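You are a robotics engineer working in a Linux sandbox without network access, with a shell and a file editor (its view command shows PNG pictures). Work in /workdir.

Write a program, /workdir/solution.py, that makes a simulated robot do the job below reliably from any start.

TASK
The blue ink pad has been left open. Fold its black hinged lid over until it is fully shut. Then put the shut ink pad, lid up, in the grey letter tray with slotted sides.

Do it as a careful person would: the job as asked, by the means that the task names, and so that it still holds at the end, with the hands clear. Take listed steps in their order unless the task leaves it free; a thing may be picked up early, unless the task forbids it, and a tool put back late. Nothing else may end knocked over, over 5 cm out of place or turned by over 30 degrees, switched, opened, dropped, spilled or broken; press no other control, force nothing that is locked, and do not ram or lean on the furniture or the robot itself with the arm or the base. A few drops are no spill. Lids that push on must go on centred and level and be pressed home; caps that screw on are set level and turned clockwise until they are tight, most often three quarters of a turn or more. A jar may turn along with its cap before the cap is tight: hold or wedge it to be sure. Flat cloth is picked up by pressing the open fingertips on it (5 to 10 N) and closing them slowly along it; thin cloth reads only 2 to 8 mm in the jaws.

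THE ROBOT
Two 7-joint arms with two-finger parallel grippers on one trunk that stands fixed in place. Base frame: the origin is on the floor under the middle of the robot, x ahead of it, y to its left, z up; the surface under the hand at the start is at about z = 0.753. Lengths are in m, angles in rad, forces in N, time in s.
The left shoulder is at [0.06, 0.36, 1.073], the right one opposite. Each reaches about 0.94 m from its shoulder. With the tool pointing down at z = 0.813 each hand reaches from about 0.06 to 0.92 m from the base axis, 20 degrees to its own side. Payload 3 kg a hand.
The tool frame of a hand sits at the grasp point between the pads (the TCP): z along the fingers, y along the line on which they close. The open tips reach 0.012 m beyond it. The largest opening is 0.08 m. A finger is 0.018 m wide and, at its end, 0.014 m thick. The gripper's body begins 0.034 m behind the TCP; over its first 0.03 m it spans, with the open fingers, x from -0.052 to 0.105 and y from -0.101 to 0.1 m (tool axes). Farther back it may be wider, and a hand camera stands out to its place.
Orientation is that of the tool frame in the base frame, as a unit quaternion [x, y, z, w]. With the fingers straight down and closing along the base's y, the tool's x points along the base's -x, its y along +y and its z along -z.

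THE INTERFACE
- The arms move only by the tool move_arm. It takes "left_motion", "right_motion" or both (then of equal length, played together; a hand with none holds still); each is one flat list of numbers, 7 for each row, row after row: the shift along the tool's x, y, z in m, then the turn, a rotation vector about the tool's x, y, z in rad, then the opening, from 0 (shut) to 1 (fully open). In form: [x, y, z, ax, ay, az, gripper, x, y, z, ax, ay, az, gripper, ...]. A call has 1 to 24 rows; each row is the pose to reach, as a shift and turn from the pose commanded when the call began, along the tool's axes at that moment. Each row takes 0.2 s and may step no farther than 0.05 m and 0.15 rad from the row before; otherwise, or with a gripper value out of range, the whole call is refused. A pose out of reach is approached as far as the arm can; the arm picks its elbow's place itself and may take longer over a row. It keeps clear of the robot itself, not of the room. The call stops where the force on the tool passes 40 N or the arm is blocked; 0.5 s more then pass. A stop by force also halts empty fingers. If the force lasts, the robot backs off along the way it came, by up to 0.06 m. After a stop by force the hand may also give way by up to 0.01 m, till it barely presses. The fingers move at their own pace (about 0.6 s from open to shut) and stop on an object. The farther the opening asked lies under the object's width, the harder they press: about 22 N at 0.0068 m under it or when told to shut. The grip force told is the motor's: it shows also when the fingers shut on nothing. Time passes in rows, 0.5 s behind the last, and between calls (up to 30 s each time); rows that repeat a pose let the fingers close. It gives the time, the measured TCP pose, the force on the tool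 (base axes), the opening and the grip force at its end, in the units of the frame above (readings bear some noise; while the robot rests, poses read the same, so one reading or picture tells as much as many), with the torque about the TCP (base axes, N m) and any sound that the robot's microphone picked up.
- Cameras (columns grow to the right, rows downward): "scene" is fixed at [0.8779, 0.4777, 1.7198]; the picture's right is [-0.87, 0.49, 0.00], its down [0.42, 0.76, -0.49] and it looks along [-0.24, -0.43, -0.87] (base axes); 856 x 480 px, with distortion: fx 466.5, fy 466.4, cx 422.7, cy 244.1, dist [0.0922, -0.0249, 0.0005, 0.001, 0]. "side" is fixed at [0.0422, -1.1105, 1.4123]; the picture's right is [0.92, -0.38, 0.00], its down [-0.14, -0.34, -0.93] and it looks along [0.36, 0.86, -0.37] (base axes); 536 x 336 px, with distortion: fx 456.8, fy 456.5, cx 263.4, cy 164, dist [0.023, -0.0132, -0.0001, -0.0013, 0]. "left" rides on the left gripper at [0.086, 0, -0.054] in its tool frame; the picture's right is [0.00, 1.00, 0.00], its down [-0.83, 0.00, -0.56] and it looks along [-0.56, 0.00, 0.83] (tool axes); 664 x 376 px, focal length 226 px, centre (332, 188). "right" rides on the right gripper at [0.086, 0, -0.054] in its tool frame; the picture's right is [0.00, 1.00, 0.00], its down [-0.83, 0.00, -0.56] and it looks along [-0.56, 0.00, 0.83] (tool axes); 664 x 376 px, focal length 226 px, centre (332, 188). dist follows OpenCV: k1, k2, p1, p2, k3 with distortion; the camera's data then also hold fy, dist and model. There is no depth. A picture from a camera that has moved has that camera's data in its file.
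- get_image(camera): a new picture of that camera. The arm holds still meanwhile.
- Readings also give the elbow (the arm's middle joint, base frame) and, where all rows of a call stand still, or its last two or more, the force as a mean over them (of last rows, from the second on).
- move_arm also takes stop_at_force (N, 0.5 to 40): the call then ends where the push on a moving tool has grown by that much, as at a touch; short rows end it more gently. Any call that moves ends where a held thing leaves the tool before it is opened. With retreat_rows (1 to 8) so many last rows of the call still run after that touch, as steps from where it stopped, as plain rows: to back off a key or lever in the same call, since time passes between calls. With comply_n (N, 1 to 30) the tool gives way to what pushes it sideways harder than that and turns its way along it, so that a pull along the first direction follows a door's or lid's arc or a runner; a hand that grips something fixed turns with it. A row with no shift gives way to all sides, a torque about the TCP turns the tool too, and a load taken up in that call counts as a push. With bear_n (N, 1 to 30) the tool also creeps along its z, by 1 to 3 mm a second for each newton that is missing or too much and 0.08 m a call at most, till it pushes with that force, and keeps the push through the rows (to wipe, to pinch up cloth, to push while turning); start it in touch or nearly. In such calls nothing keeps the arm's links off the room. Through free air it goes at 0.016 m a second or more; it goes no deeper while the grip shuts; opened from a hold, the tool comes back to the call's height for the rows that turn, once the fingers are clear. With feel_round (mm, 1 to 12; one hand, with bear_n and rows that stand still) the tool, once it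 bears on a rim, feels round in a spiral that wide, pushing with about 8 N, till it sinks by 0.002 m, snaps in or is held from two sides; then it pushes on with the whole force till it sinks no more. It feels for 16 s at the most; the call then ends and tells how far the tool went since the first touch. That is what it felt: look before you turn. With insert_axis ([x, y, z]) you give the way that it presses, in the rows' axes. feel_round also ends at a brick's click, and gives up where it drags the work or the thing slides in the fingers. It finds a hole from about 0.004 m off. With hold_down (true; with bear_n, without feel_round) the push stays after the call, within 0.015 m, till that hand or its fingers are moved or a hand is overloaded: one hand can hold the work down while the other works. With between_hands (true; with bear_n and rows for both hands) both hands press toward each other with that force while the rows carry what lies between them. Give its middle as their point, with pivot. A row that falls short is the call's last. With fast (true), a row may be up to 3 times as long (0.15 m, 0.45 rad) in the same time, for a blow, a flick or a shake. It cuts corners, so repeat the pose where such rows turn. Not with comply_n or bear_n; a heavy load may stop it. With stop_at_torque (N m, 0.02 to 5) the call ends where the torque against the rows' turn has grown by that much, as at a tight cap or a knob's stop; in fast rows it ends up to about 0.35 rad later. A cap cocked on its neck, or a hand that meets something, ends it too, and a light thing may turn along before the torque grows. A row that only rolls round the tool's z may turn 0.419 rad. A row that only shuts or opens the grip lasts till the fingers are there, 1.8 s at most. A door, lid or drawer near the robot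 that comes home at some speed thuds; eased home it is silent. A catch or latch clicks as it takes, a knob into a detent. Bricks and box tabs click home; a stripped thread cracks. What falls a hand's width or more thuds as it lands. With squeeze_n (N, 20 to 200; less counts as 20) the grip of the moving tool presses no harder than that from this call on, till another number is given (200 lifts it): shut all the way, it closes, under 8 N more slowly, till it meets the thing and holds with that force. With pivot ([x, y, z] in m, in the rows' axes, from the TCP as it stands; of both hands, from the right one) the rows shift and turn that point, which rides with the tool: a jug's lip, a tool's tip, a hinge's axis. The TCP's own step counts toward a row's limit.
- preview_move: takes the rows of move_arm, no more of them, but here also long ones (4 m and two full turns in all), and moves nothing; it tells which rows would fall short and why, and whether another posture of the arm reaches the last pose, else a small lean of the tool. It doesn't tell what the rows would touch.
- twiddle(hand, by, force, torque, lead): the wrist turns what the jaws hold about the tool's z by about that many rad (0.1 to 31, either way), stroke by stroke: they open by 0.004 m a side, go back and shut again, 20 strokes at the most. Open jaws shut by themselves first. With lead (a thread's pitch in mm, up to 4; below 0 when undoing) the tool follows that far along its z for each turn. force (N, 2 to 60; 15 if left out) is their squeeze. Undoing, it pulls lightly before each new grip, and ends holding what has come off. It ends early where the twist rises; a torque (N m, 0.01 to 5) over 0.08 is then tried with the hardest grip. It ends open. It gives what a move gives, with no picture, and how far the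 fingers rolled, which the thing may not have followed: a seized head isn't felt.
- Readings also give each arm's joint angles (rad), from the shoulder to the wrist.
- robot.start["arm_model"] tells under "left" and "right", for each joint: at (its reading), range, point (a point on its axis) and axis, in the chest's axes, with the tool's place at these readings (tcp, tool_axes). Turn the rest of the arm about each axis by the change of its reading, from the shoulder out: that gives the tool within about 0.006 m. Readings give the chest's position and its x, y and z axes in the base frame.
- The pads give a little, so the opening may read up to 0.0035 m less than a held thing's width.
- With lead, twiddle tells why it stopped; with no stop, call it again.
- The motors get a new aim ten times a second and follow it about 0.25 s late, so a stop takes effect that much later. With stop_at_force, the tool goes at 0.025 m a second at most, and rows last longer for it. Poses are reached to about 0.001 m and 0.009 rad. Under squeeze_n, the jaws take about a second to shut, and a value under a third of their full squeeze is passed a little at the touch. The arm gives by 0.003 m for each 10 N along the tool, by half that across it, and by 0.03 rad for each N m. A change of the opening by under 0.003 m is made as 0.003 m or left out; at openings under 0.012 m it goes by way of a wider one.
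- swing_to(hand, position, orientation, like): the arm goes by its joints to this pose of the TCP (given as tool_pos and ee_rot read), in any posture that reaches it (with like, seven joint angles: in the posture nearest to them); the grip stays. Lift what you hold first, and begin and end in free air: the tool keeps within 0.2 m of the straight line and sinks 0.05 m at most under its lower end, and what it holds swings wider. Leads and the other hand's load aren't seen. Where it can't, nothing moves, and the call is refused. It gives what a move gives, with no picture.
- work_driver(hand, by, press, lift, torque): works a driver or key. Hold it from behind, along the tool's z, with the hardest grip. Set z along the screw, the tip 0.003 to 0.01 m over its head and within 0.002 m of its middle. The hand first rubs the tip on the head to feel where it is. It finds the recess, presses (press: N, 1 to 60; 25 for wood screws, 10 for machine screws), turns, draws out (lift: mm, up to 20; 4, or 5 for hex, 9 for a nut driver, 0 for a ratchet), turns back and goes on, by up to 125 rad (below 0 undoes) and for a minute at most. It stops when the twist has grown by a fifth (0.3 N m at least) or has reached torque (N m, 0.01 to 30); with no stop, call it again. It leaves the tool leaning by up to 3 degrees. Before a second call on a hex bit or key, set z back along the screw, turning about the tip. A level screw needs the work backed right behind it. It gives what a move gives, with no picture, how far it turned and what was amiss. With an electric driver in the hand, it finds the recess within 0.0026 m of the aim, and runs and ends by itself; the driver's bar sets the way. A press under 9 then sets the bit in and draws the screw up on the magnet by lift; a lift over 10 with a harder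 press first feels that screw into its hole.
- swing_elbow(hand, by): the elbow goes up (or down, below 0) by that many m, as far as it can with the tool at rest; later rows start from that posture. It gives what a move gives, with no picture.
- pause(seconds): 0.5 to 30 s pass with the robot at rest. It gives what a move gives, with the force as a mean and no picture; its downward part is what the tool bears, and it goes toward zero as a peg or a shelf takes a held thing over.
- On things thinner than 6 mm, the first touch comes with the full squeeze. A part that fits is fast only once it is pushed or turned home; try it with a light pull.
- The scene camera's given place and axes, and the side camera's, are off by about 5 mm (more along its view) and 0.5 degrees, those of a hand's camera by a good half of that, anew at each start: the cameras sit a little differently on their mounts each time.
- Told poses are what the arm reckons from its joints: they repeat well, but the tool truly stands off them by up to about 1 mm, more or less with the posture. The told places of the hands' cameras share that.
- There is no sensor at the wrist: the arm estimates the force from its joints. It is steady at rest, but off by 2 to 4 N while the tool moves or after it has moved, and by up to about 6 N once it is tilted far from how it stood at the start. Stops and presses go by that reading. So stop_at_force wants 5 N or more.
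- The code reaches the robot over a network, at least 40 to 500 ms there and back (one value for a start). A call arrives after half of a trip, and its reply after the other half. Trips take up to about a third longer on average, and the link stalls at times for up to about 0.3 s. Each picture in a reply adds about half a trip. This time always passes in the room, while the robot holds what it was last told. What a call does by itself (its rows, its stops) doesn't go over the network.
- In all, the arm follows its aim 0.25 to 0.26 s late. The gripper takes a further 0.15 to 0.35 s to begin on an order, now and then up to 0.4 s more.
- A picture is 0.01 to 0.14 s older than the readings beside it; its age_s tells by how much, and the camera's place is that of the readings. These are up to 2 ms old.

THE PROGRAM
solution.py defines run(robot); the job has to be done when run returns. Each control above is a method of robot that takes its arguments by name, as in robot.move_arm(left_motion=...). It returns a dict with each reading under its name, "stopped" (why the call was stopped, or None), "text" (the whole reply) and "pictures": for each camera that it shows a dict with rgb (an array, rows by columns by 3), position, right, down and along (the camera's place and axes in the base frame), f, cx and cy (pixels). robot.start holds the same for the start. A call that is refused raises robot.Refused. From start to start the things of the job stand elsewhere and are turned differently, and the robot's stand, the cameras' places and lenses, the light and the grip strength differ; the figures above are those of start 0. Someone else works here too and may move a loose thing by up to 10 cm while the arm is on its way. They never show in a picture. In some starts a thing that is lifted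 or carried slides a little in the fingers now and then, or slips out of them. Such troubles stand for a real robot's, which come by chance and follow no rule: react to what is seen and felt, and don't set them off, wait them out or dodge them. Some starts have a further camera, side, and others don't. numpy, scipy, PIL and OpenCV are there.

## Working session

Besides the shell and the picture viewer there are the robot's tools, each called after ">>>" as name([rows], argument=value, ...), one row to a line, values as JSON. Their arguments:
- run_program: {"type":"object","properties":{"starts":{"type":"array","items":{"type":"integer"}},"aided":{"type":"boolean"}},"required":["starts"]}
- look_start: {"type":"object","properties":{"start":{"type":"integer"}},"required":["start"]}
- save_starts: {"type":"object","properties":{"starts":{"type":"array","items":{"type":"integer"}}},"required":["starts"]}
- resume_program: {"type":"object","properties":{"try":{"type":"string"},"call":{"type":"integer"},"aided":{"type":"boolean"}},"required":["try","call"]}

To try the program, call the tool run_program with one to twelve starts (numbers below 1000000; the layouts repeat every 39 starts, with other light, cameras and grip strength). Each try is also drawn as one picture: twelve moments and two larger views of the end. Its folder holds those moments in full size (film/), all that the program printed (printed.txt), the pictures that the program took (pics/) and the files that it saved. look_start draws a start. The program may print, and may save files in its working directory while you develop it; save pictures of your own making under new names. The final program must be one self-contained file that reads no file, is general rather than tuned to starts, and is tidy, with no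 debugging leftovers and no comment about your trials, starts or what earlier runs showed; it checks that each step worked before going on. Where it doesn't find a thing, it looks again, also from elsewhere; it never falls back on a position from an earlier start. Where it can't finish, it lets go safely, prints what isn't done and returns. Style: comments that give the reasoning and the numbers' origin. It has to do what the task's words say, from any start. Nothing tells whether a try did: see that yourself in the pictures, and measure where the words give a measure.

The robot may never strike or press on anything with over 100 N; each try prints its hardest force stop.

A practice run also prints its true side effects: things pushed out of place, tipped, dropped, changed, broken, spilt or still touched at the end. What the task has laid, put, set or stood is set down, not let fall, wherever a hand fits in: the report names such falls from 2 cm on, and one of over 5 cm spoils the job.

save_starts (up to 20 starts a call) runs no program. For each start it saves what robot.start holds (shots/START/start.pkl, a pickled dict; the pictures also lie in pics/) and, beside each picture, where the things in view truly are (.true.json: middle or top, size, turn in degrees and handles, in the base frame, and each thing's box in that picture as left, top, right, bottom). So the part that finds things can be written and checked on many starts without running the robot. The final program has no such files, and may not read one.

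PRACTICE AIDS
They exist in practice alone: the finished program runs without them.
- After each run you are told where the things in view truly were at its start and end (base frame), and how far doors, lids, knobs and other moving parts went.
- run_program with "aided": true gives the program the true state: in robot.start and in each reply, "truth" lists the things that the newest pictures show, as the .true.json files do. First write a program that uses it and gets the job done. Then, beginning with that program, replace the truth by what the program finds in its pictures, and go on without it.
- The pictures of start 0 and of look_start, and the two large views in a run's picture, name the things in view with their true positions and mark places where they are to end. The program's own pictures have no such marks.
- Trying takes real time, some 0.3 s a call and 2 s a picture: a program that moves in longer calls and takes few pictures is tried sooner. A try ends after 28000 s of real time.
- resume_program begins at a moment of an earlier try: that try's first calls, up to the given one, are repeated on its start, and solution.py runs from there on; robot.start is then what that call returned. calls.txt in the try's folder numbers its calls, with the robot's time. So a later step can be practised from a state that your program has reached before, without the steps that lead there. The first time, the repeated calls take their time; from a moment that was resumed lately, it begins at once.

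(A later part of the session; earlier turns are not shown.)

View /workdir/v/slips.png

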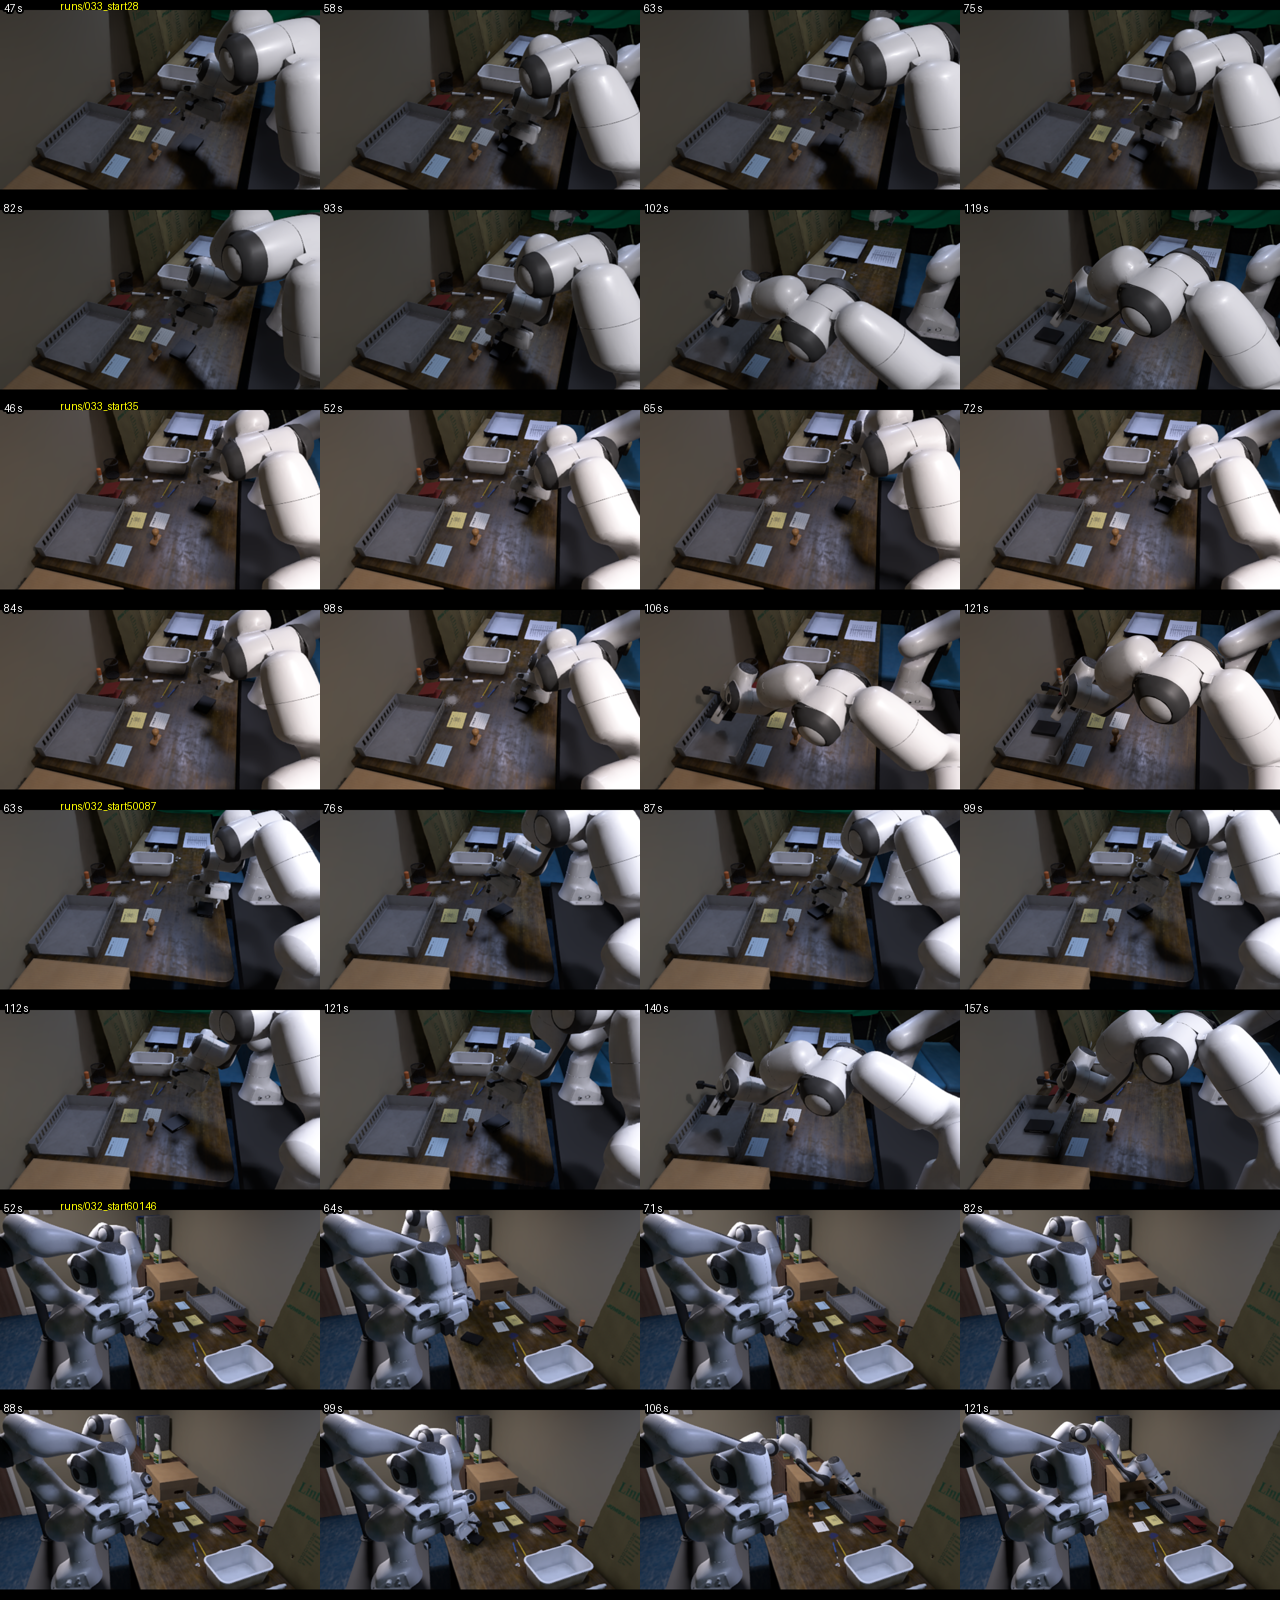

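View /workdir/v/ends.png

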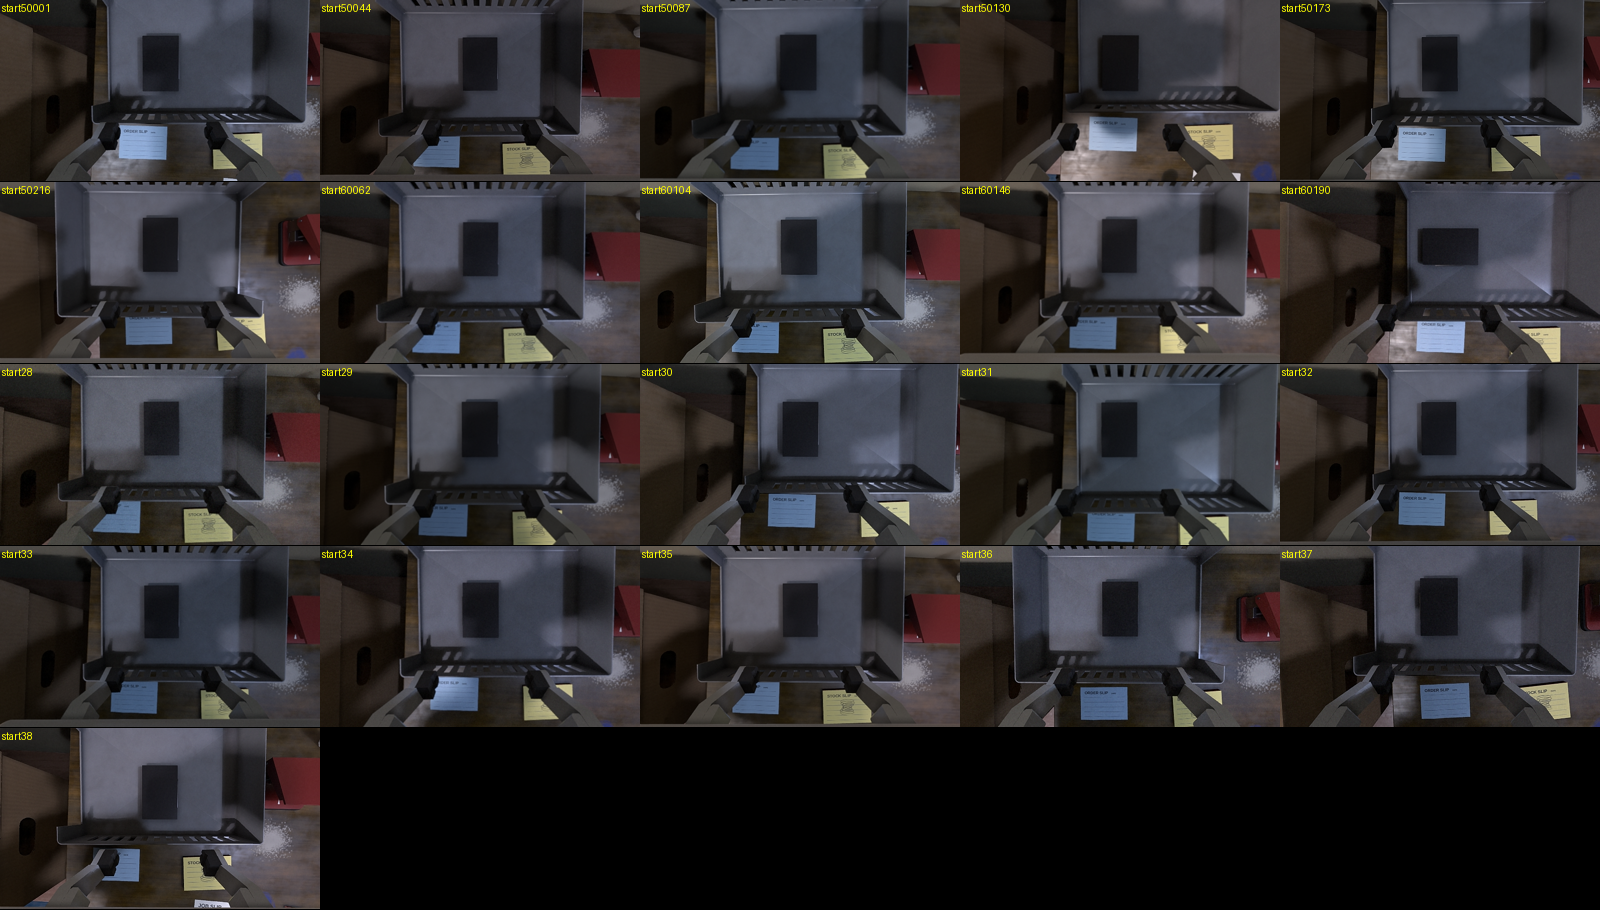

